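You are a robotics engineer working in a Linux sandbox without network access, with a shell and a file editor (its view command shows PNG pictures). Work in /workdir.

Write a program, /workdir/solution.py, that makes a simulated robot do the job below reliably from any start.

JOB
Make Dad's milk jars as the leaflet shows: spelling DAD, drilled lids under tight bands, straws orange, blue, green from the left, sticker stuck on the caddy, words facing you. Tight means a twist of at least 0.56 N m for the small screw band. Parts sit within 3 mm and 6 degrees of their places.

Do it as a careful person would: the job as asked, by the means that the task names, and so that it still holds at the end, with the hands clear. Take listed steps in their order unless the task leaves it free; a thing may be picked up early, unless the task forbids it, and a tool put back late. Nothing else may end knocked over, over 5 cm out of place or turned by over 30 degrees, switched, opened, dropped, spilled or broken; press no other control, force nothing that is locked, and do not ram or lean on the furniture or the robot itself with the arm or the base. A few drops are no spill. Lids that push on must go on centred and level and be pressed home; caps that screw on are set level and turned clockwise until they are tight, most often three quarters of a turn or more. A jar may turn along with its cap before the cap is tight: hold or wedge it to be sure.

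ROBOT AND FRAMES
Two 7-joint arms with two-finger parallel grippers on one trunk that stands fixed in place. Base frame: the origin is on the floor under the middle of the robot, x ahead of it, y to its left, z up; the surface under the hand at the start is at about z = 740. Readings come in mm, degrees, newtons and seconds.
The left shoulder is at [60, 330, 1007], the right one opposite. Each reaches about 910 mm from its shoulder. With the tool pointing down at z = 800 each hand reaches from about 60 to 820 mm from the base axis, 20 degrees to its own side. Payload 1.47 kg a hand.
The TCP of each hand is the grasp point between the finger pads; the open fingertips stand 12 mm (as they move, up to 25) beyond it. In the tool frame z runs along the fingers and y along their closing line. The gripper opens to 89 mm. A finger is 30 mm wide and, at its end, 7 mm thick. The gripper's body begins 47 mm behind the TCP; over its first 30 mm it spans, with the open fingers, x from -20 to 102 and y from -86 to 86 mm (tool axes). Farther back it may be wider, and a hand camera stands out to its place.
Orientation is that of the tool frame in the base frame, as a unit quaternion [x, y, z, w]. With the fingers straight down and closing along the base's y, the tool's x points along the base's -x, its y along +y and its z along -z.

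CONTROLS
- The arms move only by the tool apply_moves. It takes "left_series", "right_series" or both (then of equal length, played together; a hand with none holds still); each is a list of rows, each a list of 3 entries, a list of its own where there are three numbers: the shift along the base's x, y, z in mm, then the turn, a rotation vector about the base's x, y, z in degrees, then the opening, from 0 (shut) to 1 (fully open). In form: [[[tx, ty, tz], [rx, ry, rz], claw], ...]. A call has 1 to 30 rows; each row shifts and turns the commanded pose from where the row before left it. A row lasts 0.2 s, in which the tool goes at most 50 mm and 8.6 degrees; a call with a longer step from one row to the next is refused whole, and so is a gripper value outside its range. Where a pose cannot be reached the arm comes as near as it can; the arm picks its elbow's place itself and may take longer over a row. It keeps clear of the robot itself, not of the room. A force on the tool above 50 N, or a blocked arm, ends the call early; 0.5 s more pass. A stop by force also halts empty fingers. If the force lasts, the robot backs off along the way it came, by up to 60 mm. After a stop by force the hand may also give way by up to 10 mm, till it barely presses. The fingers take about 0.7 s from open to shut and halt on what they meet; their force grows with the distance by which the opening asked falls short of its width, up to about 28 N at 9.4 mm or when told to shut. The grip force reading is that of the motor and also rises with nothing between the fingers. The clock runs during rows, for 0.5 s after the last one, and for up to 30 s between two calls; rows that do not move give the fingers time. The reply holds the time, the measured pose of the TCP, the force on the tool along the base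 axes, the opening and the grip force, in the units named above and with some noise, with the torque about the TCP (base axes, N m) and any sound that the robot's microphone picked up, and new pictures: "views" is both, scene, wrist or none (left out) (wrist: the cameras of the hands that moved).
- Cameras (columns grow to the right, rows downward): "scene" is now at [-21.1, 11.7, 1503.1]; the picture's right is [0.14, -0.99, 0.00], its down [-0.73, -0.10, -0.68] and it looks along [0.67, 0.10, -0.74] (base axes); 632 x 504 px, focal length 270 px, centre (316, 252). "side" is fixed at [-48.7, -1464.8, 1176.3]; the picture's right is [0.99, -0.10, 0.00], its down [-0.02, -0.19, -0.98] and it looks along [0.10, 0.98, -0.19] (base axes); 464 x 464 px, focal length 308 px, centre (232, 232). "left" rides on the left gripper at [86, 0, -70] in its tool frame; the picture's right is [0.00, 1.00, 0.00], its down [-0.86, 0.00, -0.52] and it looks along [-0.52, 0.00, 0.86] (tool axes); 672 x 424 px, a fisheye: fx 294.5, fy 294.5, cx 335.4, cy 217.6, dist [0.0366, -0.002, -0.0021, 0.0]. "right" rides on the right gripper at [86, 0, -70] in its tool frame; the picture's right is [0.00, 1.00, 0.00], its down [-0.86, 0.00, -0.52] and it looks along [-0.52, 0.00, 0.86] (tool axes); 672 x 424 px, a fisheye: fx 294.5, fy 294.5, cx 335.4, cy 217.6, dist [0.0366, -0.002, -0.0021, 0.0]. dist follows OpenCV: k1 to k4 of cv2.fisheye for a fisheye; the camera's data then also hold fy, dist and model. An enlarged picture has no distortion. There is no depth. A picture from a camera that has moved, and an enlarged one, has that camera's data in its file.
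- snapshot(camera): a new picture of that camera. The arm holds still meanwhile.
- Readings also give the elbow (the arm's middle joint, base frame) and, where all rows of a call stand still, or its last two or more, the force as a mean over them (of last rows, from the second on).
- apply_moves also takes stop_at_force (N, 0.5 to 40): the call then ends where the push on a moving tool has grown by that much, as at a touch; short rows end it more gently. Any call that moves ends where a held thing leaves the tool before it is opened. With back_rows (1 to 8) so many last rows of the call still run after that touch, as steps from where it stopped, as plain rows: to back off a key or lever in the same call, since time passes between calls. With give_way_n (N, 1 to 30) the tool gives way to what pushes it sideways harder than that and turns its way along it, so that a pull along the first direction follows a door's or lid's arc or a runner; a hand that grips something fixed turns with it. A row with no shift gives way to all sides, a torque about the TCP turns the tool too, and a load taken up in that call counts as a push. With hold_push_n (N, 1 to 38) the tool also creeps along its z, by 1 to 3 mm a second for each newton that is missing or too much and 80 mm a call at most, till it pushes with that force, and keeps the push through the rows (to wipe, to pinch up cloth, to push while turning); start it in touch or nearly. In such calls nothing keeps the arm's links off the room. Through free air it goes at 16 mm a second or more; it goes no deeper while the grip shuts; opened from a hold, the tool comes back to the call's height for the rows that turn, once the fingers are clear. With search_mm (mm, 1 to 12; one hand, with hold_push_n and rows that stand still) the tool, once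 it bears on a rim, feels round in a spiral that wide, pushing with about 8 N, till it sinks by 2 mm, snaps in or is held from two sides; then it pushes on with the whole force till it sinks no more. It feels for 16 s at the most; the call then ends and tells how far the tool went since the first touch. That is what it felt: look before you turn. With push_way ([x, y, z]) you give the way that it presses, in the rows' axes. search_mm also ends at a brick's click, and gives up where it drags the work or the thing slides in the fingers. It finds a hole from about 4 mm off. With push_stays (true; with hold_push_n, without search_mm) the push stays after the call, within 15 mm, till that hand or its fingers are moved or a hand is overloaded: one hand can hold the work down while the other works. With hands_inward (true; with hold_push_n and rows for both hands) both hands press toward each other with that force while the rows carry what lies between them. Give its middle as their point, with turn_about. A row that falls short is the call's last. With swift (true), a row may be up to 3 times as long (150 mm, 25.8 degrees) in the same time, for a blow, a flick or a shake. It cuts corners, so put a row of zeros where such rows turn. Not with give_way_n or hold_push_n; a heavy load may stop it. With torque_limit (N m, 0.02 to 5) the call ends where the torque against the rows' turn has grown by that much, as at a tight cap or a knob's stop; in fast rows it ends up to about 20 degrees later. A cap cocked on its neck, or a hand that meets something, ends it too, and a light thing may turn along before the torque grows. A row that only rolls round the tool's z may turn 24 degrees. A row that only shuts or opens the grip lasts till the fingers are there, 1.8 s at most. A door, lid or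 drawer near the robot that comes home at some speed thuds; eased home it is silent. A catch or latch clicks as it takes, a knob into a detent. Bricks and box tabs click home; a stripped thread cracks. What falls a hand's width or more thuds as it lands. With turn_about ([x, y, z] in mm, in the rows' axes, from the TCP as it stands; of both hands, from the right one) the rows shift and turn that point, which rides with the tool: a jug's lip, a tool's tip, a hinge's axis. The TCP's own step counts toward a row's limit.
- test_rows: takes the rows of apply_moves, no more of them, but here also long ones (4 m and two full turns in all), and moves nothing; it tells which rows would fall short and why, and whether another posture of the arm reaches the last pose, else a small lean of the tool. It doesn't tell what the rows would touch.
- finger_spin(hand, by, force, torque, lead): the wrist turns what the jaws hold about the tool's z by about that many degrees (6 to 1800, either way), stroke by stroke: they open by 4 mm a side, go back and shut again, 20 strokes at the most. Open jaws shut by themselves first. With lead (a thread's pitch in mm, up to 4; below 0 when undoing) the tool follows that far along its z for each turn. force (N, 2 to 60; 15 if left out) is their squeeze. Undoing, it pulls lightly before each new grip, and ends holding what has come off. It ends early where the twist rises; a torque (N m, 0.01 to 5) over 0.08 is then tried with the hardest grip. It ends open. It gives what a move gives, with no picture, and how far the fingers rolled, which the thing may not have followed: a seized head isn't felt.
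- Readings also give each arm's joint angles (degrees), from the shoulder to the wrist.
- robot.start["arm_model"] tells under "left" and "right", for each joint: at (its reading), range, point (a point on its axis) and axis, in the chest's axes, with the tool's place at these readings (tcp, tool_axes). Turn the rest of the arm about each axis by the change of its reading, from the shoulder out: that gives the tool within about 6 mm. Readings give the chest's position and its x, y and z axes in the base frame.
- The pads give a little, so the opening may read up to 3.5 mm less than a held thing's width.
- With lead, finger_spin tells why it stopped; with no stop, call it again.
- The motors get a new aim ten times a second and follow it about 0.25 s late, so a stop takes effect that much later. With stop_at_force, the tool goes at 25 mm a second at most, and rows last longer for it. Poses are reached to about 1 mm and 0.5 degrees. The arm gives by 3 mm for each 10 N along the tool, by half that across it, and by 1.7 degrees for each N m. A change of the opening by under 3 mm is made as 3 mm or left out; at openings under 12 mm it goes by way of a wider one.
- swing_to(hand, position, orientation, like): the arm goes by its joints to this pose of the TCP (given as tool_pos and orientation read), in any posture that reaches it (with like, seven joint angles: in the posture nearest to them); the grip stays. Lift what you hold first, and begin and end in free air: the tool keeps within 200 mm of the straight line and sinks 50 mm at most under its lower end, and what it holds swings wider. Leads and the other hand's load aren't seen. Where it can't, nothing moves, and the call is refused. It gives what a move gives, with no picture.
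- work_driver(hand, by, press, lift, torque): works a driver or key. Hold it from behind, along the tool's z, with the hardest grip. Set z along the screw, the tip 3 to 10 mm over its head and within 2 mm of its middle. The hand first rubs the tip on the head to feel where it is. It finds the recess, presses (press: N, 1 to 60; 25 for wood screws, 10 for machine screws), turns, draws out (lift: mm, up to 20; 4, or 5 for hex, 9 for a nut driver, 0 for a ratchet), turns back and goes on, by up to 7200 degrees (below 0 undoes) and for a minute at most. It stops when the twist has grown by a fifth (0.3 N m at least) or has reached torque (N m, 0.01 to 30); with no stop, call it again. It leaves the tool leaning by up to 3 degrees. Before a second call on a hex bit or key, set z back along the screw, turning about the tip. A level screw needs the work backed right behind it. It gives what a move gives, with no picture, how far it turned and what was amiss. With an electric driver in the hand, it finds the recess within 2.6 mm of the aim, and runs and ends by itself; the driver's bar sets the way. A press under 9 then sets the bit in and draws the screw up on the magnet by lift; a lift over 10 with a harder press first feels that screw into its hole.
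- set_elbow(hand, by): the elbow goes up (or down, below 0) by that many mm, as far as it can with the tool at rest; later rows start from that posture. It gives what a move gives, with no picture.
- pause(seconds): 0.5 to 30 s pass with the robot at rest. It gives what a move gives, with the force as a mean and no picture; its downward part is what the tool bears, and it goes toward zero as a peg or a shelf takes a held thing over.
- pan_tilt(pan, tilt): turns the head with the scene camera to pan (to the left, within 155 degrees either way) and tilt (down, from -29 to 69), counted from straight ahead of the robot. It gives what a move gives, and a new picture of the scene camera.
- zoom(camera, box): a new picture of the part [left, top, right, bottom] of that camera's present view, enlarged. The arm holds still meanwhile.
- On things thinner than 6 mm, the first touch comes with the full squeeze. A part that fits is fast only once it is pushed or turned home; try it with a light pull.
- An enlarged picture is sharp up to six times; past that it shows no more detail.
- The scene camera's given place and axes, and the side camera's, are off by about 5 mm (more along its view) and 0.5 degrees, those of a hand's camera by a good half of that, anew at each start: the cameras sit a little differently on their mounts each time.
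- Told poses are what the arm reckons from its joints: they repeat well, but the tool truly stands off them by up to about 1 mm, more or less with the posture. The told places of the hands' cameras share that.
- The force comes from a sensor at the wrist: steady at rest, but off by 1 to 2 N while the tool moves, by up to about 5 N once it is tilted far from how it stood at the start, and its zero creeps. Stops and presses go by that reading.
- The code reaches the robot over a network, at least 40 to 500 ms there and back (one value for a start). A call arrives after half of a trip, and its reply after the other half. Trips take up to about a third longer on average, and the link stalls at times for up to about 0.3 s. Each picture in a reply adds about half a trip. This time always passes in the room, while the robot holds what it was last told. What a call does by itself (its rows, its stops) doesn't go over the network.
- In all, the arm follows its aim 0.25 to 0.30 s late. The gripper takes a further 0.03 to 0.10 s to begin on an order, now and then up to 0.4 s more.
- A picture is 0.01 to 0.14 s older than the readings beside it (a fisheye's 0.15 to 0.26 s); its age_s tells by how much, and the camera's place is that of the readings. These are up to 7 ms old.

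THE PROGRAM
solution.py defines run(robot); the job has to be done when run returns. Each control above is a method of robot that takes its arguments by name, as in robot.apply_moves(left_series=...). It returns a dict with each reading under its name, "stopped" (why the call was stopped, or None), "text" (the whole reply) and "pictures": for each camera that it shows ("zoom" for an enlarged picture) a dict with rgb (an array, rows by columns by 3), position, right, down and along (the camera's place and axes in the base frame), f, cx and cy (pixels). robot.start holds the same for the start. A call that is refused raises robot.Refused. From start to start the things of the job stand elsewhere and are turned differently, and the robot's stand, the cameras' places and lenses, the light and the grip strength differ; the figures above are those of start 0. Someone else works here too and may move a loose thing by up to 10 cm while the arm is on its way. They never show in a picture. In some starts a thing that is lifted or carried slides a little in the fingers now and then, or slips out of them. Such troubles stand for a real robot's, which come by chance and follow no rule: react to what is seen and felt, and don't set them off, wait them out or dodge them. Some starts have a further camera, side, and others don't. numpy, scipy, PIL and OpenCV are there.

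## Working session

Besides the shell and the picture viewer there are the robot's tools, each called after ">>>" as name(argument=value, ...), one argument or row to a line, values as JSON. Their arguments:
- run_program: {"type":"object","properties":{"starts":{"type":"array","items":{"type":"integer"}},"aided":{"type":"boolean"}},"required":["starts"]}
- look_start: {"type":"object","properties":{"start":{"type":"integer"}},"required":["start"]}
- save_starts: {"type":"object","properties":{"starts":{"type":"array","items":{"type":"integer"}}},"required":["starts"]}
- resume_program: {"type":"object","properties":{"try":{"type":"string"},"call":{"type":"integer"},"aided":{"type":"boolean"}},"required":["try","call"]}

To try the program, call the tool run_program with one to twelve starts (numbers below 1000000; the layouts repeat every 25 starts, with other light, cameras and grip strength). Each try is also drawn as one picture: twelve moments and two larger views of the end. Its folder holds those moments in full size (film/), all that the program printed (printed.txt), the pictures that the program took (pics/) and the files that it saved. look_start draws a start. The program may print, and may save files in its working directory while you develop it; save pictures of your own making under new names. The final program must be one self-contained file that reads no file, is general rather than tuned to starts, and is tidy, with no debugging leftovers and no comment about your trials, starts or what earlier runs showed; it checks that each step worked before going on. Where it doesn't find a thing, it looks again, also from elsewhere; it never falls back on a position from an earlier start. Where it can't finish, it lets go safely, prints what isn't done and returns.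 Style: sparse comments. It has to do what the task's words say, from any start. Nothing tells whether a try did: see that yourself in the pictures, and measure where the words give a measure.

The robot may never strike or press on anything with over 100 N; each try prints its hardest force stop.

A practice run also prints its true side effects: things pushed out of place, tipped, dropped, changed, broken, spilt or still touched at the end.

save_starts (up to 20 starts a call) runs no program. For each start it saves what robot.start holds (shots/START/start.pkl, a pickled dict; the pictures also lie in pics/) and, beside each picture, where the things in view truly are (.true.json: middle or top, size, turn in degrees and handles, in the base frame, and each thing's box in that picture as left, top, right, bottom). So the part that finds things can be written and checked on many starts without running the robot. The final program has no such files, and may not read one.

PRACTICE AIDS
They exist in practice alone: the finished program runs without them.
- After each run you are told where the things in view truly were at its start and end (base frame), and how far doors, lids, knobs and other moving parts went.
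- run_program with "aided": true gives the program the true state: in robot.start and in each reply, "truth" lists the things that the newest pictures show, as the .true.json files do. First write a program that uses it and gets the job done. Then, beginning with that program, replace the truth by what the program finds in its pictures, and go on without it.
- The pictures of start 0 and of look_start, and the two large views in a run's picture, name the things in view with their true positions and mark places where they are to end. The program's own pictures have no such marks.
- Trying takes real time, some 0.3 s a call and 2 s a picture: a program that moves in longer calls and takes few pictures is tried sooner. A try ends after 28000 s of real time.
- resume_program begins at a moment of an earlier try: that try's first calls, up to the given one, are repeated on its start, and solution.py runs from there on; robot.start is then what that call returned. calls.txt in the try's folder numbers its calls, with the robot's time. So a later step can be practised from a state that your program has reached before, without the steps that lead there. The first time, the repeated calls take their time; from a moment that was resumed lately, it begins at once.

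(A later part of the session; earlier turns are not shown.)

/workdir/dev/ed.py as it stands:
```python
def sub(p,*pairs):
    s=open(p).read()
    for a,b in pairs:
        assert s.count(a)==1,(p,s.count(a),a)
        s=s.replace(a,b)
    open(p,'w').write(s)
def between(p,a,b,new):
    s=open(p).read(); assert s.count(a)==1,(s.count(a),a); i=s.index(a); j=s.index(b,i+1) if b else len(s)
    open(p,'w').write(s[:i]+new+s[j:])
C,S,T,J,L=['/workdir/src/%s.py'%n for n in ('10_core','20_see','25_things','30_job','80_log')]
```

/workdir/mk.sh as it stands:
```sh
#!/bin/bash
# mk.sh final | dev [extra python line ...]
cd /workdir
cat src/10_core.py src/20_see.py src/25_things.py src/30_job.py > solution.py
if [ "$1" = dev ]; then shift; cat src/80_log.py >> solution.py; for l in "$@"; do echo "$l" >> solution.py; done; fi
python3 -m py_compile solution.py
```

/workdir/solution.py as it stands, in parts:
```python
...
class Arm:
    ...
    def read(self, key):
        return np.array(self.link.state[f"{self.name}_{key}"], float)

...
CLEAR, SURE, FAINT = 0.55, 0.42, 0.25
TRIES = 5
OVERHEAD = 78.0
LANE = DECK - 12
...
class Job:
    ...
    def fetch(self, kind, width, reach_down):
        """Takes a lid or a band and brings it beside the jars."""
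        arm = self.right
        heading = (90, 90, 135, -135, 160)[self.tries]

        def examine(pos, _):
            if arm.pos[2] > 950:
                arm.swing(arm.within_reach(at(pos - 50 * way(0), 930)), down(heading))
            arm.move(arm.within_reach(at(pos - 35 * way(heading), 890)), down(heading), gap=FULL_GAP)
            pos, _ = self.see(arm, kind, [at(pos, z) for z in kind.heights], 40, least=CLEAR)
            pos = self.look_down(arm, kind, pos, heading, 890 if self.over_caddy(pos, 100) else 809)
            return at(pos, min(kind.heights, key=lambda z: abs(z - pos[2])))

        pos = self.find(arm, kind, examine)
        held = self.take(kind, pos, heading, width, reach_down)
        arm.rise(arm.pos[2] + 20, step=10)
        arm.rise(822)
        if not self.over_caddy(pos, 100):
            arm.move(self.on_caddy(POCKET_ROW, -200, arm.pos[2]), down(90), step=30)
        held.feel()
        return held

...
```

View /workdir/pics/m.png

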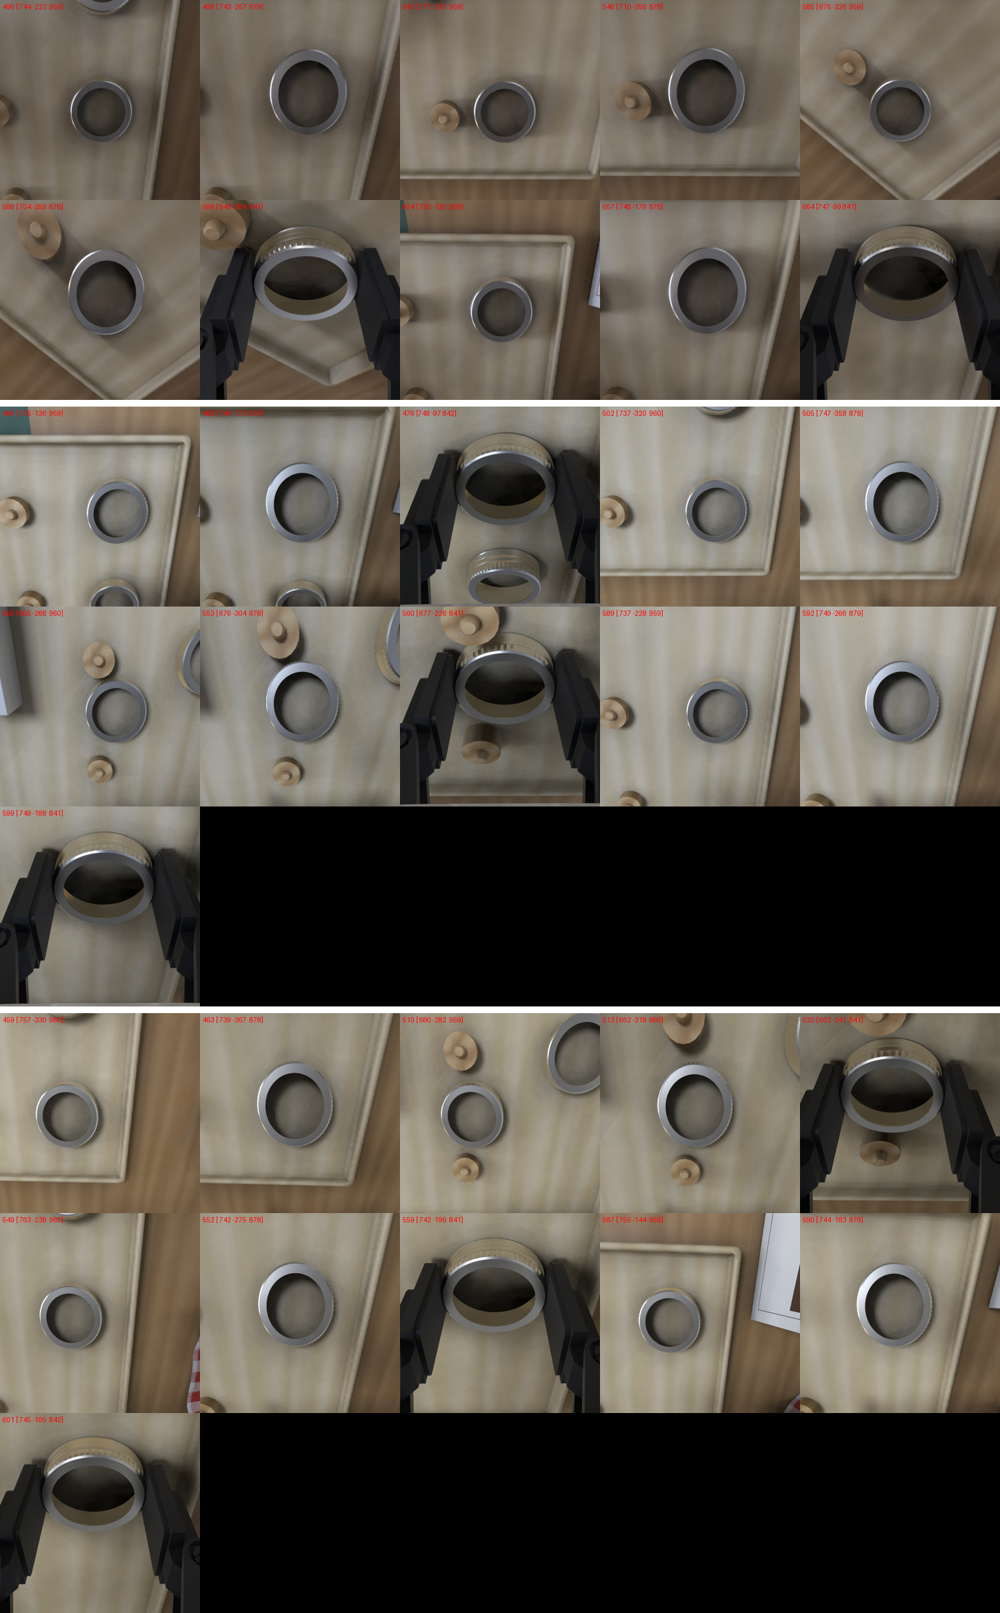

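```bash
cd /workdir; cat dev/stk.py | head -40; for r in 046 047 050 052; do python3 dev/stk.py $r 2>&1 | cut -c1-250; done
```

```text
import re,sys,glob,numpy as np
for r in sorted(glob.glob('/workdir/runs/%s_*'%sys.argv[1])):
    L=open(r+'/say.txt').read().split('\n')
    o=[]
    for l in L:
        m=re.search(r'ST (\S+) (\S+) (\S+) (\S+) yaw (\S+) tilt (\S+)',l)
        if m: o.append('%s %.1f/%s/%.0f'%(m[1],float(m[3])-410,m[5],float(m[6])))
    g=lambda k:[re.search(r'\[\s*(\S+)\s+(\S+).*?\] yaw (\S+) .*true \[(.*?), (.*?)\] yaw (\S+)',l).groups() for l in L if 'press_sticker.see '+k in l]
    if g('sticker'):
        c,s=np.array(g('caddy')[-1],float),np.array(g('sticker')[-1],float)
        a=np.radians(c[2]);d=s[:2]-c[:2]+34*np.array([np.cos(a),np.sin(a)])
        o.append('=> %.1f %.1f %.1f | true %d %d %d'%(*d,s[2]+90-c[2],s[3]-c[3]+34,s[4]-c[4],s[5]-c[5]))
    print(r[-3:],'  '.join(o))
Traceback (most recent call last):
  File "/workdir/dev/stk.py", line 10, in <module>
    c,s=np.array(g('caddy')[-1],float),np.array(g('sticker')[-1],float)
                 ~~~~~~~~~~^^^^
IndexError: list index out of range
Traceback (most recent call last):
  File "/workdir/dev/stk.py", line 10, in <module>
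    c,s=np.array(g('caddy')[-1],float),np.array(g('sticker')[-1],float)
                 ~~~~~~~~~~^^^^
IndexError: list index out of range
Traceback (most recent call last):
  File "/workdir/dev/stk.py", line 10, in <module>
    c,s=np.array(g('caddy')[-1],float),np.array(g('sticker')[-1],float)
                 ~~~~~~~~~~^^^^
IndexError: list index out of range
Traceback (most recent call last):
  File "/workdir/dev/stk.py", line 10, in <module>
    c,s=np.array(g('caddy')[-1],float),np.array(g('sticker')[-1],float)
                 ~~~~~~~~~~^^^^
IndexError: list index out of range
```

```bash
cd /workdir; sed -i "s/if 'press_sticker.see '+k in l/if re.search(r'press_sticker\\\\S*see '+k,l) and 'true' in l/" dev/stk.py; for r in 046 047 049 050 052; do python3 dev/stk.py $r 2>&1 | cut -c1-250; done; grep -h 'lay_sticker\|press_sticker' runs/052_start123/say.txt | cut -c1-210
```

```text
102 => 0.8 0.3 -0.3 | true 0 0 0
107 => 0.4 1.3 -1.3 | true -1 0 -1
113 => 1.1 0.3 -0.3 | true 1 0 0
t34 => 1.4 -0.3 -0.6 | true 0 -1 -1
t37 => 0.3 0.1 0.1 | true -1 0 0
t50 => 0.9 1.2 -1.2 | true 0 1 -1
t51 => 0.2 0.1 -0.4 | true -1 0 0
t54 => 1.4 -0.2 -0.3 | true 0 0 0
t55 => 1.2 0.9 -0.6 | true 0 1 -1
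t58 => -0.5 0.0 -0.8 | true -2 0 -1
t64 => 1.1 0.5 -0.7 | true 0 0 -1
t65 => 2.6 0.5 -0.1 | true 1 -1 0
119 => 1.7 0.6 -0.8 | true 1 0 -1
123 => -0.4 0.4 -2.1 | true -1 0 -2
124 => 1.3 0.2 -0.3 | true 0 0 -1
128 => 0.6 -0.4 -0.4 | true 0 0 0
131 
135 => 0.1 -0.9 1.2 | true 0 -1 1
136 => 2.3 0.9 -0.3 | true 1 0 -1
141 => 0.7 0.9 -0.5 | true 0 0 0
145 => -0.5 0.4 -1.3 | true -2 0 -1
t67 => 0.5 -0.8 -0.2 | true 0 -1 0
t68 
t72 => -0.2 -0.3 -0.2 | true -1 -1 0
119 
123 
124 
128 
131 
135 
136 
141 
145 
t67 
t68 
t72 
119 => -0.0 0.5 -0.7 | true -1 0 -1
123 => -0.3 -0.1 -1.7 | true -1 0 -2
124 => 0.8 0.2 -0.7 | true -1 0 -1
128 => 1.7 -0.4 0.1 | true 1 -1 0
131 => -0.2 0.2 -0.4 | true -1 0 -1
t67 => 0.4 0.6 -0.4 | true -1 0 -1
t68 => 0.0 -0.3 -1.2 | true -1 -1 -1
t72 => 1.2 -0.1 -0.8 | true 0 0 0
123 => -1.4 0.4 -2.0 | true -2 0 -2
128 => 1.7 1.2 -0.4 | true 0 1 -1
t67 => 0.2 -0.1 -0.1 | true -1 0 -1
t72 => 1.8 -0.0 0.3 | true 2 0 1
#47 93s lay_sticker.peel_sticker.examine.see sticker 0.84 [ 563.25 -270.44  784.85] yaw -90.5 tilt 0.0 true [562.0, -272.0] yaw -90 tilt 0 z [786.0, 787.0]
#52 102s lay_sticker.peel_sticker.confirm.see sticker 0.42 [ 561.33 -267.77  785.91] yaw -91.5 tilt 0.0 true [562.0, -272.0] yaw -90 tilt 0 z [786.0, 787.0]
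#57 119s    lay_sticker.peel_sticker left [562.3, -184.6, 774.3] F [-0.2, 0.8, -0.2] T [-0.11, -0.04, -0.01] gap 0.0 stopped in row 8 (left hand): the force on the tool changed by as much
#58 140s    lay_sticker.peel_sticker left [561.6, -184.2, 773.9] F [-1.6, 0.4, 19.0] T [-0.13, 0.03, -0.03] gap 0.0 
#59 143s lay_sticker.peel_sticker.confirm.see sticker 0.42 [ 561.21 -267.78  785.9 ] yaw -91.5 tilt 0.0 true [562.0, -272.0] yaw -90 tilt 0 z [786.0, 787.0]
#64 190s    lay_sticker.peel_sticker right [531.1, -260.7, 796.2] F [1.5, 0.2, 1.1] T [0.03, 0.24, -0.06] gap 23.5 
#77 303s lay_sticker.confirm_caddy.confirm.see caddy 0.84 [428.15  -5.32 773.25] yaw 0.0 tilt 0.0 true [428.0, -5.0] yaw -90 tilt 0 z [740.0, 774.0]
#79 306s lay_sticker.see sticker 0.71 [395.94 -10.17 792.16] yaw -90.5 tilt 20.2 true [395.0, -10.0] yaw -90 tilt 22 z [784.0, 801.0]
#82 311s lay_sticker.see sticker 0.73 [395.74  -5.24 784.36] yaw -89.9 tilt 21.9 true [395.0, -5.0] yaw -90 tilt 22 z [777.0, 794.0]
#89 323s lay_sticker.see sticker 0.73 [395.65  -5.09 785.1 ] yaw -89.9 tilt 22.3 true [395.0, -5.0] yaw -90 tilt 22 z [779.0, 794.0]
#95 337s    lay_sticker left [370.5, 6.3, 810.7] F [0.1, -0.6, 0.7] T [0.08, -0.02, -0.04] gap 39.2 
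#96 341s    lay_sticker left [373.6, 6.0, 809.0] F [-0.2, -0.8, 1.1] T [0.1, -0.02, -0.05] gap 39.2 stopped in row 12 (left hand): the force on the tool changed by as muc
#110 369s    press_sticker left [393.9, -5.1, 798.7] F [0.3, -0.4, 0.6] T [0.03, 0.01, 0.02] gap 0.0 stopped in row 6 (left hand): the force on the tool changed by as much
#111 374s    press_sticker left [393.6, -5.1, 798.5] F [-5.1, 5.3, 27.6] T [0.15, 0.26, -0.03] gap 0.0 
#115 380s    press_sticker left [395.3, 22.4, 798.7] F [0.0, -0.1, 0.5] T [0.03, 0.02, 0.01] gap 0.0 stopped in row 6 (left hand): the force on the tool changed by as much
#116 384s    press_sticker left [395.1, 22.4, 798.2] F [-5.6, 5.0, 28.3] T [0.12, 0.22, 0.04] gap 0.0 
#120 391s    press_sticker left [393.9, -33.3, 798.8] F [0.0, -0.3, 0.5] T [0.04, 0.0, 0.01] gap 0.0 stopped in row 6 (left hand): the force on the tool changed by as much
#121 395s    press_sticker left [393.8, -33.4, 798.3] F [-5.5, 6.4, 28.0] T [0.18, 0.2, -0.02] gap 0.0 
#126 403s press_sticker.confirm_caddy.confirm.see caddy 0.86 [427.74  -5.39 773.15] yaw 0.0 tilt 0.0 true [428.0, -5.0] yaw -90 tilt 0 z [740.0, 774.0]
#127 405s press_sticker.see sticker 0.82 [392.31  -4.97 773.33] yaw -92.0 tilt 0.0 true [392.0, -5.0] yaw -92 tilt 0 z [774.0, 775.0]
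```

```bash
cd /workdir; cp solution.py /workdir/dev/solution_053.py; cat > /tmp/e4.py <<'EOF'
exec(open('/workdir/dev/ed.py').read())
sub(J,
('TRIES = 5\n','''TRIES = 7
# Each try takes a lid or a band from another side, as something may stand beside it.
GRIP_HEADINGS = (90, 90, 135, -135, 160, -150, 120)
'''),
('heading = (90, 90, 135, -135, 160)[self.tries]','heading = GRIP_HEADINGS[self.tries]'))
EOF
python3 /tmp/e4.py; ./mk.sh final; python3 dev/lint.py; diff dev/solution_053.py solution.py; md5sum solution.py
```

```text
unused local spot search
unused local score search
unused local around scan
unused local letter examine_jar
unused globals []
unknown attrs []
unread attrs []
uncalled []
long lines []
679c679,681
< TRIES = 5
---
> TRIES = 7
> # Each try takes a lid or a band from another side, as something may stand beside it.
> GRIP_HEADINGS = (90, 90, 135, -135, 160, -150, 120)
1195c1197
<         heading = (90, 90, 135, -135, 160)[self.tries]
---
>         heading = GRIP_HEADINGS[self.tries]
e18efe5de852d76b53b5b2a83ca95607  solution.py
```

>>> run_program(
  starts=[212,213,214,215,216,217,218,219,220,221,222,223],
)

```text
start 212: the program ran to its end; ended at 1201 s after 746 calls; force stops 0; side effects: none; picture: runs/054_start212/film.png
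truly, at the start (base frame, mm): oak jar caddy middle [633.0, -71.0, 757.0], turned -138.0 degrees; small mason jar middle [595.0, 220.0, 793.0], turned -90.0 degrees; small drilled lid middle [653.0, -290.0, 759.0], turned -89.0 degrees; striped straw middle [760.0, 200.0, 825.0], turned -90.0 degrees; small mason jar middle [610.0, 127.0, 793.0], turned -90.0 degrees; small drilled lid middle [655.0, -382.0, 759.0], turned -89.0 degrees; striped straw middle [760.0, 320.0, 825.0], turned -90.0 degrees; small mason jar middle [569.0, 292.0, 793.0], turned 3.0 degrees; small drilled lid middle [657.0, -474.0, 759.0], turned -89.0 degrees; striped straw middle [760.0, 260.0, 825.0], turned -90.0 degrees; speech bubble sticker middle [565.0, -368.0, 786.0], turned -89.0 degrees; small screw band middle [740.0, -288.0, 753.0], turned -89.0 degrees; small screw band middle [744.0, -472.0, 753.0], turned -89.0 degrees; small screw band middle [742.0, -380.0, 753.0], turned -89.0 degrees; jar tray middle [655.0, 220.0, 760.0], turned -90.0 degrees
truly, at the end (base frame, mm): oak jar caddy middle [428.0, -3.0, 757.0], turned -90.0 degrees; small mason jar middle [453.0, -77.0, 799.0], turned -90.0 degrees; small drilled lid middle [455.0, 71.0, 847.0], turned -90.0 degrees; striped straw middle [455.0, 71.0, 832.0], turned -124.0 degrees; small mason jar middle [454.0, -3.0, 799.0], turned -90.0 degrees; small drilled lid middle [454.0, -3.0, 847.0], turned -89.0 degrees; striped straw middle [454.0, -3.0, 832.0], turned -122.0 degrees; small mason jar middle [454.0, 71.0, 799.0], turned -90.0 degrees; small drilled lid middle [453.0, -77.0, 847.0], turned -89.0 degrees; striped straw middle [453.0, -78.0, 832.0], turned -120.0 degrees; speech bubble sticker middle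 [393.0, -4.0, 774.0], turned -90.0 degrees; small screw band middle [455.0, 71.0, 843.0], turned -97.0 degrees; small screw band middle [454.0, -3.0, 843.0], turned -96.0 degrees; small screw band middle [453.0, -77.0, 843.0], turned -98.0 degrees; lid tray middle [650.0, -385.0, 763.0], turned -89.0 degrees

start 213: the program ran to its end; ended at 1092 s after 694 calls; force stops 0; side effects: none; picture: runs/054_start213/film.png
truly, at the start (base frame, mm): oak jar caddy middle [670.0, 9.0, 757.0], turned 178.0 degrees; small mason jar middle [581.0, 302.0, 793.0], turned -95.0 degrees; small drilled lid middle [653.0, -197.0, 759.0], turned -89.0 degrees; striped straw middle [744.0, 267.0, 825.0], turned -95.0 degrees; small mason jar middle [588.0, 208.0, 793.0], turned -95.0 degrees; small drilled lid middle [654.0, -289.0, 759.0], turned -89.0 degrees; striped straw middle [754.0, 387.0, 825.0], turned -95.0 degrees; small mason jar middle [556.0, 415.0, 793.0], turned 5.0 degrees; small drilled lid middle [655.0, -381.0, 759.0], turned -89.0 degrees; striped straw middle [749.0, 327.0, 825.0], turned -95.0 degrees; speech bubble sticker middle [564.0, -274.0, 786.0], turned -89.0 degrees; small screw band middle [740.0, -196.0, 753.0], turned -89.0 degrees; small screw band middle [742.0, -380.0, 753.0], turned -89.0 degrees; small screw band middle [741.0, -288.0, 753.0], turned -89.0 degrees; lid tray middle [649.0, -292.0, 763.0], turned -89.0 degrees; jar tray middle [641.0, 296.0, 760.0], turned -95.0 degrees
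truly, at the end (base frame, mm): oak jar caddy middle [427.0, -7.0, 757.0], turned -90.0 degrees; small mason jar middle [453.0, -81.0, 799.0], turned -90.0 degrees; small drilled lid middle [453.0, 67.0, 847.0], turned -88.0 degrees; striped straw middle [454.0, 67.0, 832.0], turned -129.0 degrees; small mason jar middle [452.0, -7.0, 799.0], turned -90.0 degrees; small drilled lid middle [452.0, -7.0, 847.0], turned -88.0 degrees; striped straw middle [452.0, -7.0, 832.0], turned -129.0 degrees; small mason jar middle [453.0, 67.0, 799.0], turned -89.0 degrees; small drilled lid middle [453.0, -81.0, 847.0], turned -91.0 degrees; striped straw middle [453.0, -81.0, 832.0], turned -129.0 degrees; speech bubble sticker middle [394.0, -8.0, 774.0], turned -90.0 degrees; small screw band middle [453.0, 67.0, 843.0], turned -96.0 degrees; small screw band middle [453.0, -81.0, 843.0], turned -96.0 degrees; small screw band middle [453.0, -7.0, 843.0], turned -96.0 degrees

start 214: the program ran to its end; ended at 1164 s after 682 calls; force stops 0; side effects: none; picture: runs/054_start214/film.png
truly, at the start (base frame, mm): oak jar caddy middle [606.0, 5.0, 757.0], turned -93.0 degrees; small mason jar middle [583.0, 322.0, 793.0], turned -95.0 degrees; small drilled lid middle [660.0, -185.0, 759.0], turned -90.0 degrees; striped straw middle [746.0, 288.0, 825.0], turned -95.0 degrees; small mason jar middle [590.0, 228.0, 793.0], turned -95.0 degrees; small drilled lid middle [660.0, -277.0, 759.0], turned -90.0 degrees; striped straw middle [755.0, 408.0, 825.0], turned -95.0 degrees; small mason jar middle [550.0, 432.0, 793.0], turned -40.0 degrees; small drilled lid middle [660.0, -369.0, 759.0], turned -90.0 degrees; striped straw middle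 [750.0, 348.0, 825.0], turned -95.0 degrees; speech bubble sticker middle [570.0, -261.0, 786.0], turned -90.0 degrees; small screw band middle [747.0, -185.0, 753.0], turned -90.0 degrees; small screw band middle [747.0, -369.0, 753.0], turned -90.0 degrees; small screw band middle [747.0, -277.0, 753.0], turned -90.0 degrees; jar tray middle [642.0, 317.0, 760.0], turned -95.0 degrees
truly, at the end (base frame, mm): oak jar caddy middle [427.0, -6.0, 757.0], turned -90.0 degrees; small mason jar middle [453.0, 69.0, 799.0], turned -91.0 degrees; small drilled lid middle [453.0, 68.0, 847.0], turned -97.0 degrees; striped straw middle [452.0, 68.0, 832.0], turned -128.0 degrees; small mason jar middle [453.0, -6.0, 799.0], turned -90.0 degrees; small drilled lid middle [453.0, -6.0, 847.0], turned -91.0 degrees; striped straw middle [453.0, -5.0, 832.0], turned -129.0 degrees; small mason jar middle [453.0, -81.0, 799.0], turned -90.0 degrees; small drilled lid middle [453.0, -80.0, 847.0], turned -99.0 degrees; striped straw middle [453.0, -80.0, 832.0], turned -117.0 degrees; speech bubble sticker middle [393.0, -7.0, 774.0], turned -91.0 degrees; small screw band middle [453.0, 69.0, 843.0], turned -97.0 degrees; small screw band middle [453.0, -81.0, 843.0], turned -101.0 degrees; small screw band middle [453.0, -6.0, 843.0], turned -97.0 degrees

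start 215: the program ran to its end; ended at 1273 s after 675 calls; force stops 0; side effects: none; picture: runs/054_start215/film.png
truly, at the start (base frame, mm): oak jar caddy middle [600.0, 5.0, 757.0], turned 6.0 degrees; small mason jar middle [589.0, 313.0, 793.0], turned -89.0 degrees; small drilled lid middle [649.0, -187.0, 759.0], turned -92.0 degrees; striped straw middle [754.0, 296.0, 825.0], turned -89.0 degrees; small mason jar middle [606.0, 220.0, 793.0], turned -89.0 degrees; small drilled lid middle [646.0, -279.0, 759.0], turned -92.0 degrees; striped straw middle [752.0, 416.0, 825.0], turned -89.0 degrees; small mason jar middle [555.0, 396.0, 793.0], turned 145.0 degrees; small drilled lid middle [643.0, -371.0, 759.0], turned -92.0 degrees; striped straw middle [753.0, 356.0, 825.0], turned -89.0 degrees; speech bubble sticker middle [556.0, -260.0, 786.0], turned -92.0 degrees; small screw band middle [735.0, -190.0, 753.0], turned -92.0 degrees; small screw band middle [730.0, -374.0, 753.0], turned -92.0 degrees; small screw band middle [733.0, -282.0, 753.0], turned -92.0 degrees
truly, at the end (base frame, mm): oak jar caddy middle [427.0, -7.0, 757.0], turned -90.0 degrees; small mason jar middle [453.0, 67.0, 799.0], turned -90.0 degrees; small drilled lid middle [452.0, -81.0, 847.0], turned -94.0 degrees; striped straw middle [453.0, 67.0, 832.0], turned -122.0 degrees; small mason jar middle [452.0, -8.0, 799.0], turned -89.0 degrees; small drilled lid middle [452.0, -7.0, 847.0], turned -91.0 degrees; striped straw middle [452.0, -8.0, 832.0], turned -121.0 degrees; small mason jar middle [452.0, -81.0, 799.0], turned -90.0 degrees; small drilled lid middle [452.0, 67.0, 847.0], turned -91.0 degrees; striped straw middle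 [453.0, -81.0, 832.0], turned -122.0 degrees; speech bubble sticker middle [392.0, -7.0, 774.0], turned -91.0 degrees; small screw band middle [452.0, -81.0, 843.0], turned -100.0 degrees; small screw band middle [453.0, 67.0, 843.0], turned -97.0 degrees; small screw band middle [452.0, -8.0, 843.0], turned -99.0 degrees

start 216: the program ran to its end; ended at 1095 s after 700 calls; force stops 0; side effects: none; picture: runs/054_start216/film.png
truly, at the start (base frame, mm): oak jar caddy middle [635.0, 38.0, 757.0], turned -7.0 degrees; small mason jar middle [595.0, 320.0, 793.0], turned -90.0 degrees; small drilled lid middle [660.0, -185.0, 759.0], turned -90.0 degrees; striped straw middle [760.0, 300.0, 825.0], turned -90.0 degrees; small mason jar middle [610.0, 227.0, 793.0], turned -90.0 degrees; small drilled lid middle [660.0, -277.0, 759.0], turned -90.0 degrees; striped straw middle [760.0, 420.0, 825.0], turned -90.0 degrees; small mason jar middle [548.0, 404.0, 793.0], turned 136.0 degrees; small drilled lid middle [660.0, -369.0, 759.0], turned -90.0 degrees; striped straw middle [760.0, 360.0, 825.0], turned -90.0 degrees; speech bubble sticker middle [570.0, -261.0, 786.0], turned -90.0 degrees; small screw band middle [747.0, -185.0, 753.0], turned -90.0 degrees; small screw band middle [747.0, -369.0, 753.0], turned -90.0 degrees; small screw band middle [747.0, -277.0, 753.0], turned -90.0 degrees; jar tray middle [655.0, 320.0, 760.0], turned -90.0 degrees
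truly, at the end (base frame, mm): oak jar caddy middle [428.0, -5.0, 757.0], turned -90.0 degrees; small mason jar middle [455.0, 69.0, 799.0], turned -90.0 degrees; small drilled lid middle [453.0, -79.0, 847.0], turned -90.0 degrees; striped straw middle [455.0, 69.0, 832.0], turned -123.0 degrees; small mason jar middle [454.0, -4.0, 799.0], turned -90.0 degrees; small drilled lid middle [453.0, -4.0, 847.0], turned -91.0 degrees; striped straw middle [454.0, -5.0, 832.0], turned -123.0 degrees; small mason jar middle [454.0, -79.0, 799.0], turned -90.0 degrees; small drilled lid middle [455.0, 69.0, 847.0], turned -89.0 degrees; striped straw middle [454.0, -79.0, 832.0], turned -124.0 degrees; speech bubble sticker middle [393.0, -5.0, 774.0], turned -91.0 degrees; small screw band middle [454.0, -79.0, 843.0], turned -97.0 degrees; small screw band middle [455.0, 69.0, 843.0], turned -93.0 degrees; small screw band middle [454.0, -4.0, 843.0], turned -97.0 degrees
band 1: the band is not in the hand

start 217: the program ran to its end; ended at 1396 s after 734 calls; force stops 0; side effects: none; picture: runs/054_start217/film.png
truly, at the start (base frame, mm): oak jar caddy middle [617.0, 48.0, 757.0], turned 178.0 degrees; small mason jar middle [583.0, 317.0, 793.0], turned -84.0 degrees; small drilled lid middle [660.0, -185.0, 759.0], turned -90.0 degrees; striped straw middle [749.0, 315.0, 825.0], turned -84.0 degrees; small mason jar middle [608.0, 227.0, 793.0], turned -84.0 degrees; small drilled lid middle [660.0, -277.0, 759.0], turned -90.0 degrees; striped straw middle [736.0, 435.0, 825.0], turned -84.0 degrees; small mason jar middle [545.0, 418.0, 793.0], turned 103.0 degrees; small drilled lid middle [660.0, -369.0, 759.0], turned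 -90.0 degrees; striped straw middle [743.0, 375.0, 825.0], turned -84.0 degrees; speech bubble sticker middle [570.0, -261.0, 786.0], turned -90.0 degrees; small screw band middle [747.0, -185.0, 753.0], turned -90.0 degrees; small screw band middle [747.0, -369.0, 753.0], turned -90.0 degrees; small screw band middle [747.0, -277.0, 753.0], turned -90.0 degrees; lid tray middle [655.0, -280.0, 763.0], turned -90.0 degrees; jar tray middle [642.0, 324.0, 760.0], turned -84.0 degrees
truly, at the end (base frame, mm): oak jar caddy middle [425.0, -5.0, 757.0], turned -91.0 degrees; small mason jar middle [451.0, 70.0, 799.0], turned -91.0 degrees; small drilled lid middle [450.0, -80.0, 847.0], turned -87.0 degrees; striped straw middle [452.0, 70.0, 832.0], turned -118.0 degrees; small mason jar middle [452.0, -6.0, 799.0], turned -91.0 degrees; small drilled lid middle [452.0, -6.0, 847.0], turned -89.0 degrees; striped straw middle [452.0, -6.0, 832.0], turned -116.0 degrees; small mason jar middle [450.0, -80.0, 799.0], turned -91.0 degrees; small drilled lid middle [452.0, 70.0, 847.0], turned -90.0 degrees; striped straw middle [449.0, -81.0, 832.0], turned -118.0 degrees; speech bubble sticker middle [389.0, -3.0, 774.0], turned -92.0 degrees; small screw band middle [450.0, -80.0, 843.0], turned -98.0 degrees; small screw band middle [452.0, 70.0, 843.0], turned -95.0 degrees; small screw band middle [452.0, -6.0, 843.0], turned -88.0 degrees
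truly, parts that move: blue gift mailer left front ear turns from 90 (shut) to 0 (open) degrees: -0 at the start, -0 to -0 on the way, -0 at the end
band 2: the band is not in the hand

start 218: the program ran to its end; ended at 1127 s after 718 calls; force stops 0; side effects: none; picture: runs/054_start218/film.png
truly, at the start (base frame, mm): oak jar caddy middle [545.0, 2.0, 757.0], turned 88.0 degrees; small mason jar middle [588.0, 309.0, 793.0], turned -89.0 degrees; small drilled lid middle [660.0, -185.0, 759.0], turned -90.0 degrees; striped straw middle [753.0, 291.0, 825.0], turned -89.0 degrees; small mason jar middle [604.0, 216.0, 793.0], turned -89.0 degrees; small drilled lid middle [660.0, -277.0, 759.0], turned -90.0 degrees; striped straw middle [752.0, 411.0, 825.0], turned -89.0 degrees; small mason jar middle [597.0, 402.0, 793.0], turned -89.0 degrees; small drilled lid middle [660.0, -369.0, 759.0], turned -90.0 degrees; striped straw middle [753.0, 351.0, 825.0], turned -89.0 degrees; speech bubble sticker middle [570.0, -261.0, 786.0], turned -90.0 degrees; small screw band middle [747.0, -185.0, 753.0], turned -90.0 degrees; small screw band middle [747.0, -369.0, 753.0], turned -90.0 degrees; small screw band middle [747.0, -277.0, 753.0], turned -90.0 degrees
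truly, at the end (base frame, mm): oak jar caddy middle [428.0, -5.0, 757.0], turned -91.0 degrees; small mason jar middle [452.0, -80.0, 799.0], turned -90.0 degrees; small drilled lid middle [453.0, -6.0, 847.0], turned -90.0 degrees; striped straw middle [455.0, 69.0, 832.0], turned -122.0 degrees; small mason jar middle [453.0, -6.0, 799.0], turned -90.0 degrees; small drilled lid middle [453.0, -80.0, 847.0], turned -93.0 degrees; striped straw middle [453.0, -6.0, 832.0], turned -122.0 degrees; small mason jar middle [455.0, 68.0, 799.0], turned -90.0 degrees; small drilled lid middle [455.0, 68.0, 847.0], turned -89.0 degrees; striped straw middle [453.0, -80.0, 832.0], turned -122.0 degrees; speech bubble sticker middle [394.0, -5.0, 774.0], turned -91.0 degrees; small screw band middle [452.0, -80.0, 843.0], turned -96.0 degrees; small screw band middle [453.0, -6.0, 843.0], turned -96.0 degrees; small screw band middle [456.0, 68.0, 843.0], turned 142.0 degrees

start 219: the program ran to its end; ended at 1127 s after 662 calls; force stops 0; side effects: none; picture: runs/054_start219/film.png
truly, at the start (base frame, mm): oak jar caddy middle [603.0, -77.0, 757.0], turned -95.0 degrees; small mason jar middle [594.0, 215.0, 793.0], turned -89.0 degrees; small drilled lid middle [659.0, -278.0, 759.0], turned -92.0 degrees; striped straw middle [760.0, 196.0, 825.0], turned -89.0 degrees; small mason jar middle [610.0, 122.0, 793.0], turned -89.0 degrees; small drilled lid middle [655.0, -370.0, 759.0], turned -92.0 degrees; striped straw middle [758.0, 316.0, 825.0], turned -89.0 degrees; small mason jar middle [603.0, 308.0, 793.0], turned -89.0 degrees; small drilled lid middle [652.0, -462.0, 759.0], turned -92.0 degrees; striped straw middle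 [759.0, 256.0, 825.0], turned -89.0 degrees; speech bubble sticker middle [565.0, -351.0, 786.0], turned -92.0 degrees; small screw band middle [746.0, -281.0, 753.0], turned -92.0 degrees; small screw band middle [739.0, -465.0, 753.0], turned -92.0 degrees; small screw band middle [742.0, -373.0, 753.0], turned -92.0 degrees; lid tray middle [650.0, -373.0, 763.0], turned -92.0 degrees
truly, at the end (base frame, mm): oak jar caddy middle [427.0, -5.0, 757.0], turned -90.0 degrees; small mason jar middle [453.0, -80.0, 799.0], turned -90.0 degrees; small drilled lid middle [453.0, -79.0, 847.0], turned -92.0 degrees; striped straw middle [454.0, 69.0, 832.0], turned -123.0 degrees; small mason jar middle [452.0, -5.0, 799.0], turned -90.0 degrees; small drilled lid middle [452.0, -5.0, 847.0], turned -99.0 degrees; striped straw middle [452.0, -5.0, 832.0], turned -123.0 degrees; small mason jar middle [452.0, 69.0, 799.0], turned -90.0 degrees; small drilled lid middle [452.0, 69.0, 847.0], turned -90.0 degrees; striped straw middle [453.0, -80.0, 832.0], turned -123.0 degrees; speech bubble sticker middle [394.0, -6.0, 774.0], turned -90.0 degrees; small screw band middle [453.0, -80.0, 843.0], turned -97.0 degrees; small screw band middle [452.0, 69.0, 843.0], turned -100.0 degrees; small screw band middle [452.0, -5.0, 843.0], turned -99.0 degrees; lid tray middle [648.0, -370.0, 763.0], turned -91.0 degrees

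start 220: the program ran to its end; ended at 1423 s after 750 calls; force stops 0; side effects: none; picture: runs/054_start220/film.png
truly, at the start (base frame, mm): oak jar caddy middle [549.0, 56.0, 757.0], turned 24.0 degrees; small mason jar middle [581.0, 349.0, 793.0], turned -92.0 degrees; small drilled lid middle [660.0, -135.0, 759.0], turned -90.0 degrees; striped straw middle [746.0, 325.0, 825.0], turned -92.0 degrees; small mason jar middle [594.0, 256.0, 793.0], turned -92.0 degrees; small drilled lid middle [660.0, -227.0, 759.0], turned -90.0 degrees; striped straw middle [749.0, 445.0, 825.0], turned -92.0 degrees; small mason jar middle [594.0, 442.0, 793.0], turned -92.0 degrees; small drilled lid middle [660.0, -319.0, 759.0], turned -90.0 degrees; striped straw middle [747.0, 385.0, 825.0], turned -92.0 degrees; speech bubble sticker middle [570.0, -210.0, 786.0], turned -90.0 degrees; small screw band middle [747.0, -135.0, 753.0], turned -90.0 degrees; small screw band middle [747.0, -319.0, 753.0], turned -90.0 degrees; small screw band middle [747.0, -227.0, 753.0], turned -90.0 degrees; lid tray middle [655.0, -230.0, 763.0], turned -90.0 degrees
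truly, at the end (base frame, mm): oak jar caddy middle [425.0, -5.0, 757.0], turned -91.0 degrees; small mason jar middle [449.0, -80.0, 799.0], turned -92.0 degrees; small drilled lid middle [449.0, -81.0, 847.0], turned -92.0 degrees; striped straw middle [454.0, 68.0, 832.0], turned -121.0 degrees; small mason jar middle [450.0, -6.0, 799.0], turned -91.0 degrees; small drilled lid middle [453.0, 68.0, 847.0], turned -91.0 degrees; striped straw middle [450.0, -6.0, 832.0], turned -119.0 degrees; small mason jar middle [452.0, 68.0, 799.0], turned -92.0 degrees; small drilled lid middle [450.0, -6.0, 847.0], turned -90.0 degrees; striped straw middle [449.0, -81.0, 832.0], turned -125.0 degrees; speech bubble sticker middle [391.0, -5.0, 774.0], turned -91.0 degrees; small screw band middle [450.0, -6.0, 843.0], turned -106.0 degrees; small screw band middle [452.0, 68.0, 843.0], turned -100.0 degrees; small screw band middle [449.0, -80.0, 843.0], turned -97.0 degrees
jar 3: the jar has slipped

start 221: the program ran to its end; ended at 872 s after 509 calls; force stops 0; side effects: none; picture: runs/054_start221/film.png
truly, at the start (base frame, mm): oak jar caddy middle [535.0, 43.0, 757.0], turned -169.0 degrees; small mason jar middle [582.0, 314.0, 793.0], turned -89.0 degrees; small drilled lid middle [660.0, -185.0, 759.0], turned -90.0 degrees; striped straw middle [747.0, 298.0, 825.0], turned -89.0 degrees; small mason jar middle [599.0, 221.0, 793.0], turned -89.0 degrees; small drilled lid middle [660.0, -277.0, 759.0], turned -90.0 degrees; striped straw middle [744.0, 418.0, 825.0], turned -89.0 degrees; small mason jar middle [589.0, 407.0, 793.0], turned -89.0 degrees; small drilled lid middle [660.0, -369.0, 759.0], turned -90.0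 degrees; striped straw middle [746.0, 358.0, 825.0], turned -89.0 degrees; speech bubble sticker middle [570.0, -261.0, 786.0], turned -90.0 degrees; small screw band middle [747.0, -185.0, 753.0], turned -90.0 degrees; small screw band middle [747.0, -369.0, 753.0], turned -90.0 degrees; small screw band middle [747.0, -277.0, 753.0], turned -90.0 degrees; lid tray middle [655.0, -280.0, 763.0], turned -90.0 degrees
truly, at the end (base frame, mm): oak jar caddy middle [428.0, -4.0, 757.0], turned -90.0 degrees; small mason jar middle [452.0, -79.0, 799.0], turned -90.0 degrees; small drilled lid middle [453.0, 69.0, 847.0], turned -90.0 degrees; striped straw middle [747.0, 298.0, 825.0], turned -89.0 degrees; small mason jar middle [454.0, -5.0, 799.0], turned -90.0 degrees; small drilled lid middle [453.0, -78.0, 847.0], turned -90.0 degrees; striped straw middle [744.0, 418.0, 825.0], turned -89.0 degrees; small mason jar middle [453.0, 69.0, 799.0], turned -90.0 degrees; small drilled lid middle [454.0, -5.0, 847.0], turned -89.0 degrees; striped straw middle [746.0, 358.0, 825.0], turned -89.0 degrees; speech bubble sticker middle [394.0, -4.0, 774.0], turned -91.0 degrees; small screw band middle [747.0, -185.0, 753.0], turned -90.0 degrees; small screw band middle [747.0, -369.0, 753.0], turned -90.0 degrees; small screw band middle [747.0, -277.0, 753.0], turned -90.0 degrees
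band 1: the left hand missed the caddy
band 1: the caddy is not where it was
band 1: the caddy is not where it was
band 1: the caddy is not where it was
band 1: the caddy is not where it was
band 1: the caddy is not where it was
band 1: the left hand missed the caddy
Not done: band 1
Not done: tightening band 1
Not done: band 2
Not done: tightening band 2
Not done: band 3
Not done: tightening band 3
Not done: letting go of the caddy
Not done: the green straw
Not done: the blue straw
Not done: the orange straw
Not done: the last look

start 222: the program ran to its end; ended at 1385 s after 861 calls; force stops 0; side effects: none; picture: runs/054_start222/film.png
truly, at the start (base frame, mm): oak jar caddy middle [658.0, 38.0, 757.0], turned 162.0 degrees; small mason jar middle [595.0, 320.0, 793.0], turned -90.0 degrees; small drilled lid middle [660.0, -185.0, 759.0], turned -90.0 degrees; striped straw middle [760.0, 300.0, 825.0], turned -90.0 degrees; small mason jar middle [610.0, 227.0, 793.0], turned -90.0 degrees; small drilled lid middle [660.0, -277.0, 759.0], turned -90.0 degrees; striped straw middle [760.0, 420.0, 825.0], turned -90.0 degrees; small mason jar middle [586.0, 432.0, 793.0], turned -124.0 degrees; small drilled lid middle [660.0, -369.0, 759.0], turned -90.0 degrees; striped straw middle [760.0, 360.0, 825.0], turned -90.0 degrees; speech bubble sticker middle [570.0, -261.0, 786.0], turned -90.0 degrees; small screw band middle [747.0, -185.0, 753.0], turned -90.0 degrees; small screw band middle [747.0, -369.0, 753.0], turned -90.0 degrees; small screw band middle [747.0, -277.0, 753.0], turned -90.0 degrees; jar tray middle [655.0, 320.0, 760.0], turned -90.0 degrees
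truly, at the end (base frame, mm): oak jar caddy middle [427.0, -6.0, 757.0], turned -91.0 degrees; small mason jar middle [453.0, 68.0, 799.0], turned -90.0 degrees; small drilled lid middle [452.0, -7.0, 847.0], turned -90.0 degrees; striped straw middle [453.0, 68.0, 832.0], turned -123.0 degrees; small mason jar middle [452.0, -7.0, 799.0], turned -90.0 degrees; small drilled lid middle [453.0, 68.0, 847.0], turned -91.0 degrees; striped straw middle [453.0, -7.0, 832.0], turned -124.0 degrees; small mason jar middle [452.0, -81.0, 799.0], turned -91.0 degrees; small drilled lid middle [452.0, -81.0, 847.0], turned -89.0 degrees; striped straw middle [452.0, -82.0, 832.0], turned -115.0 degrees; speech bubble sticker middle [392.0, -5.0, 774.0], turned -92.0 degrees; small screw band middle [452.0, -81.0, 843.0], turned -99.0 degrees; small screw band middle [453.0, 68.0, 843.0], turned 124.0 degrees; small screw band middle [453.0, -7.0, 843.0], turned -97.0 degrees
jar 3: the jar has slipped
band 1: the fingers met something beside the band
band 1: the fingers met something beside the band
band 1: the fingers met something beside the band

start 223: the program ran to its end; ended at 1186 s after 666 calls; force stops 0; side effects: none; picture: runs/054_start223/film.png
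truly, at the start (base frame, mm): oak jar caddy middle [585.0, 19.0, 757.0], turned -112.0 degrees; small mason jar middle [595.0, 320.0, 793.0], turned -90.0 degrees; small drilled lid middle [653.0, -197.0, 759.0], turned -90.0 degrees; striped straw middle [760.0, 300.0, 825.0], turned -90.0 degrees; small mason jar middle [610.0, 227.0, 793.0], turned -90.0 degrees; small drilled lid middle [652.0, -289.0, 759.0], turned -90.0 degrees; striped straw middle [760.0, 420.0, 825.0], turned -90.0 degrees; small mason jar middle [605.0, 413.0, 793.0], turned -90.0 degrees; small drilled lid middle [652.0, -381.0, 759.0], turned -90.0 degrees; striped straw middle [760.0, 360.0, 825.0], turned -90.0 degrees; speech bubble sticker middle [562.0, -272.0, 786.0], turned -90.0 degrees; small screw band middle [740.0, -197.0, 753.0], turned -90.0 degrees; small screw band middle [739.0, -381.0, 753.0], turned -90.0 degrees; small screw band middle [739.0, -289.0, 753.0], turned -90.0 degrees; lid tray middle [647.0, -292.0, 763.0], turned -90.0 degrees
truly, at the end (base frame, mm): oak jar caddy middle [426.0, -6.0, 757.0], turned -91.0 degrees; small mason jar middle [451.0, -80.0, 799.0], turned -91.0 degrees; small drilled lid middle [454.0, 68.0, 847.0], turned -92.0 degrees; striped straw middle [453.0, 69.0, 832.0], turned -123.0 degrees; small mason jar middle [452.0, -7.0, 799.0], turned -90.0 degrees; small drilled lid middle [452.0, -6.0, 847.0], turned -91.0 degrees; striped straw middle [453.0, -7.0, 832.0], turned -123.0 degrees; small mason jar middle [453.0, 68.0, 799.0], turned -92.0 degrees; small drilled lid middle [451.0, -80.0, 847.0], turned -92.0 degrees; striped straw middle [451.0, -80.0, 832.0], turned -124.0 degrees; speech bubble sticker middle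 [393.0, -5.0, 774.0], turned -92.0 degrees; small screw band middle [453.0, 68.0, 843.0], turned -102.0 degrees; small screw band middle [451.0, -80.0, 843.0], turned -95.0 degrees; small screw band middle [452.0, -7.0, 843.0], turned -98.0 degrees
```

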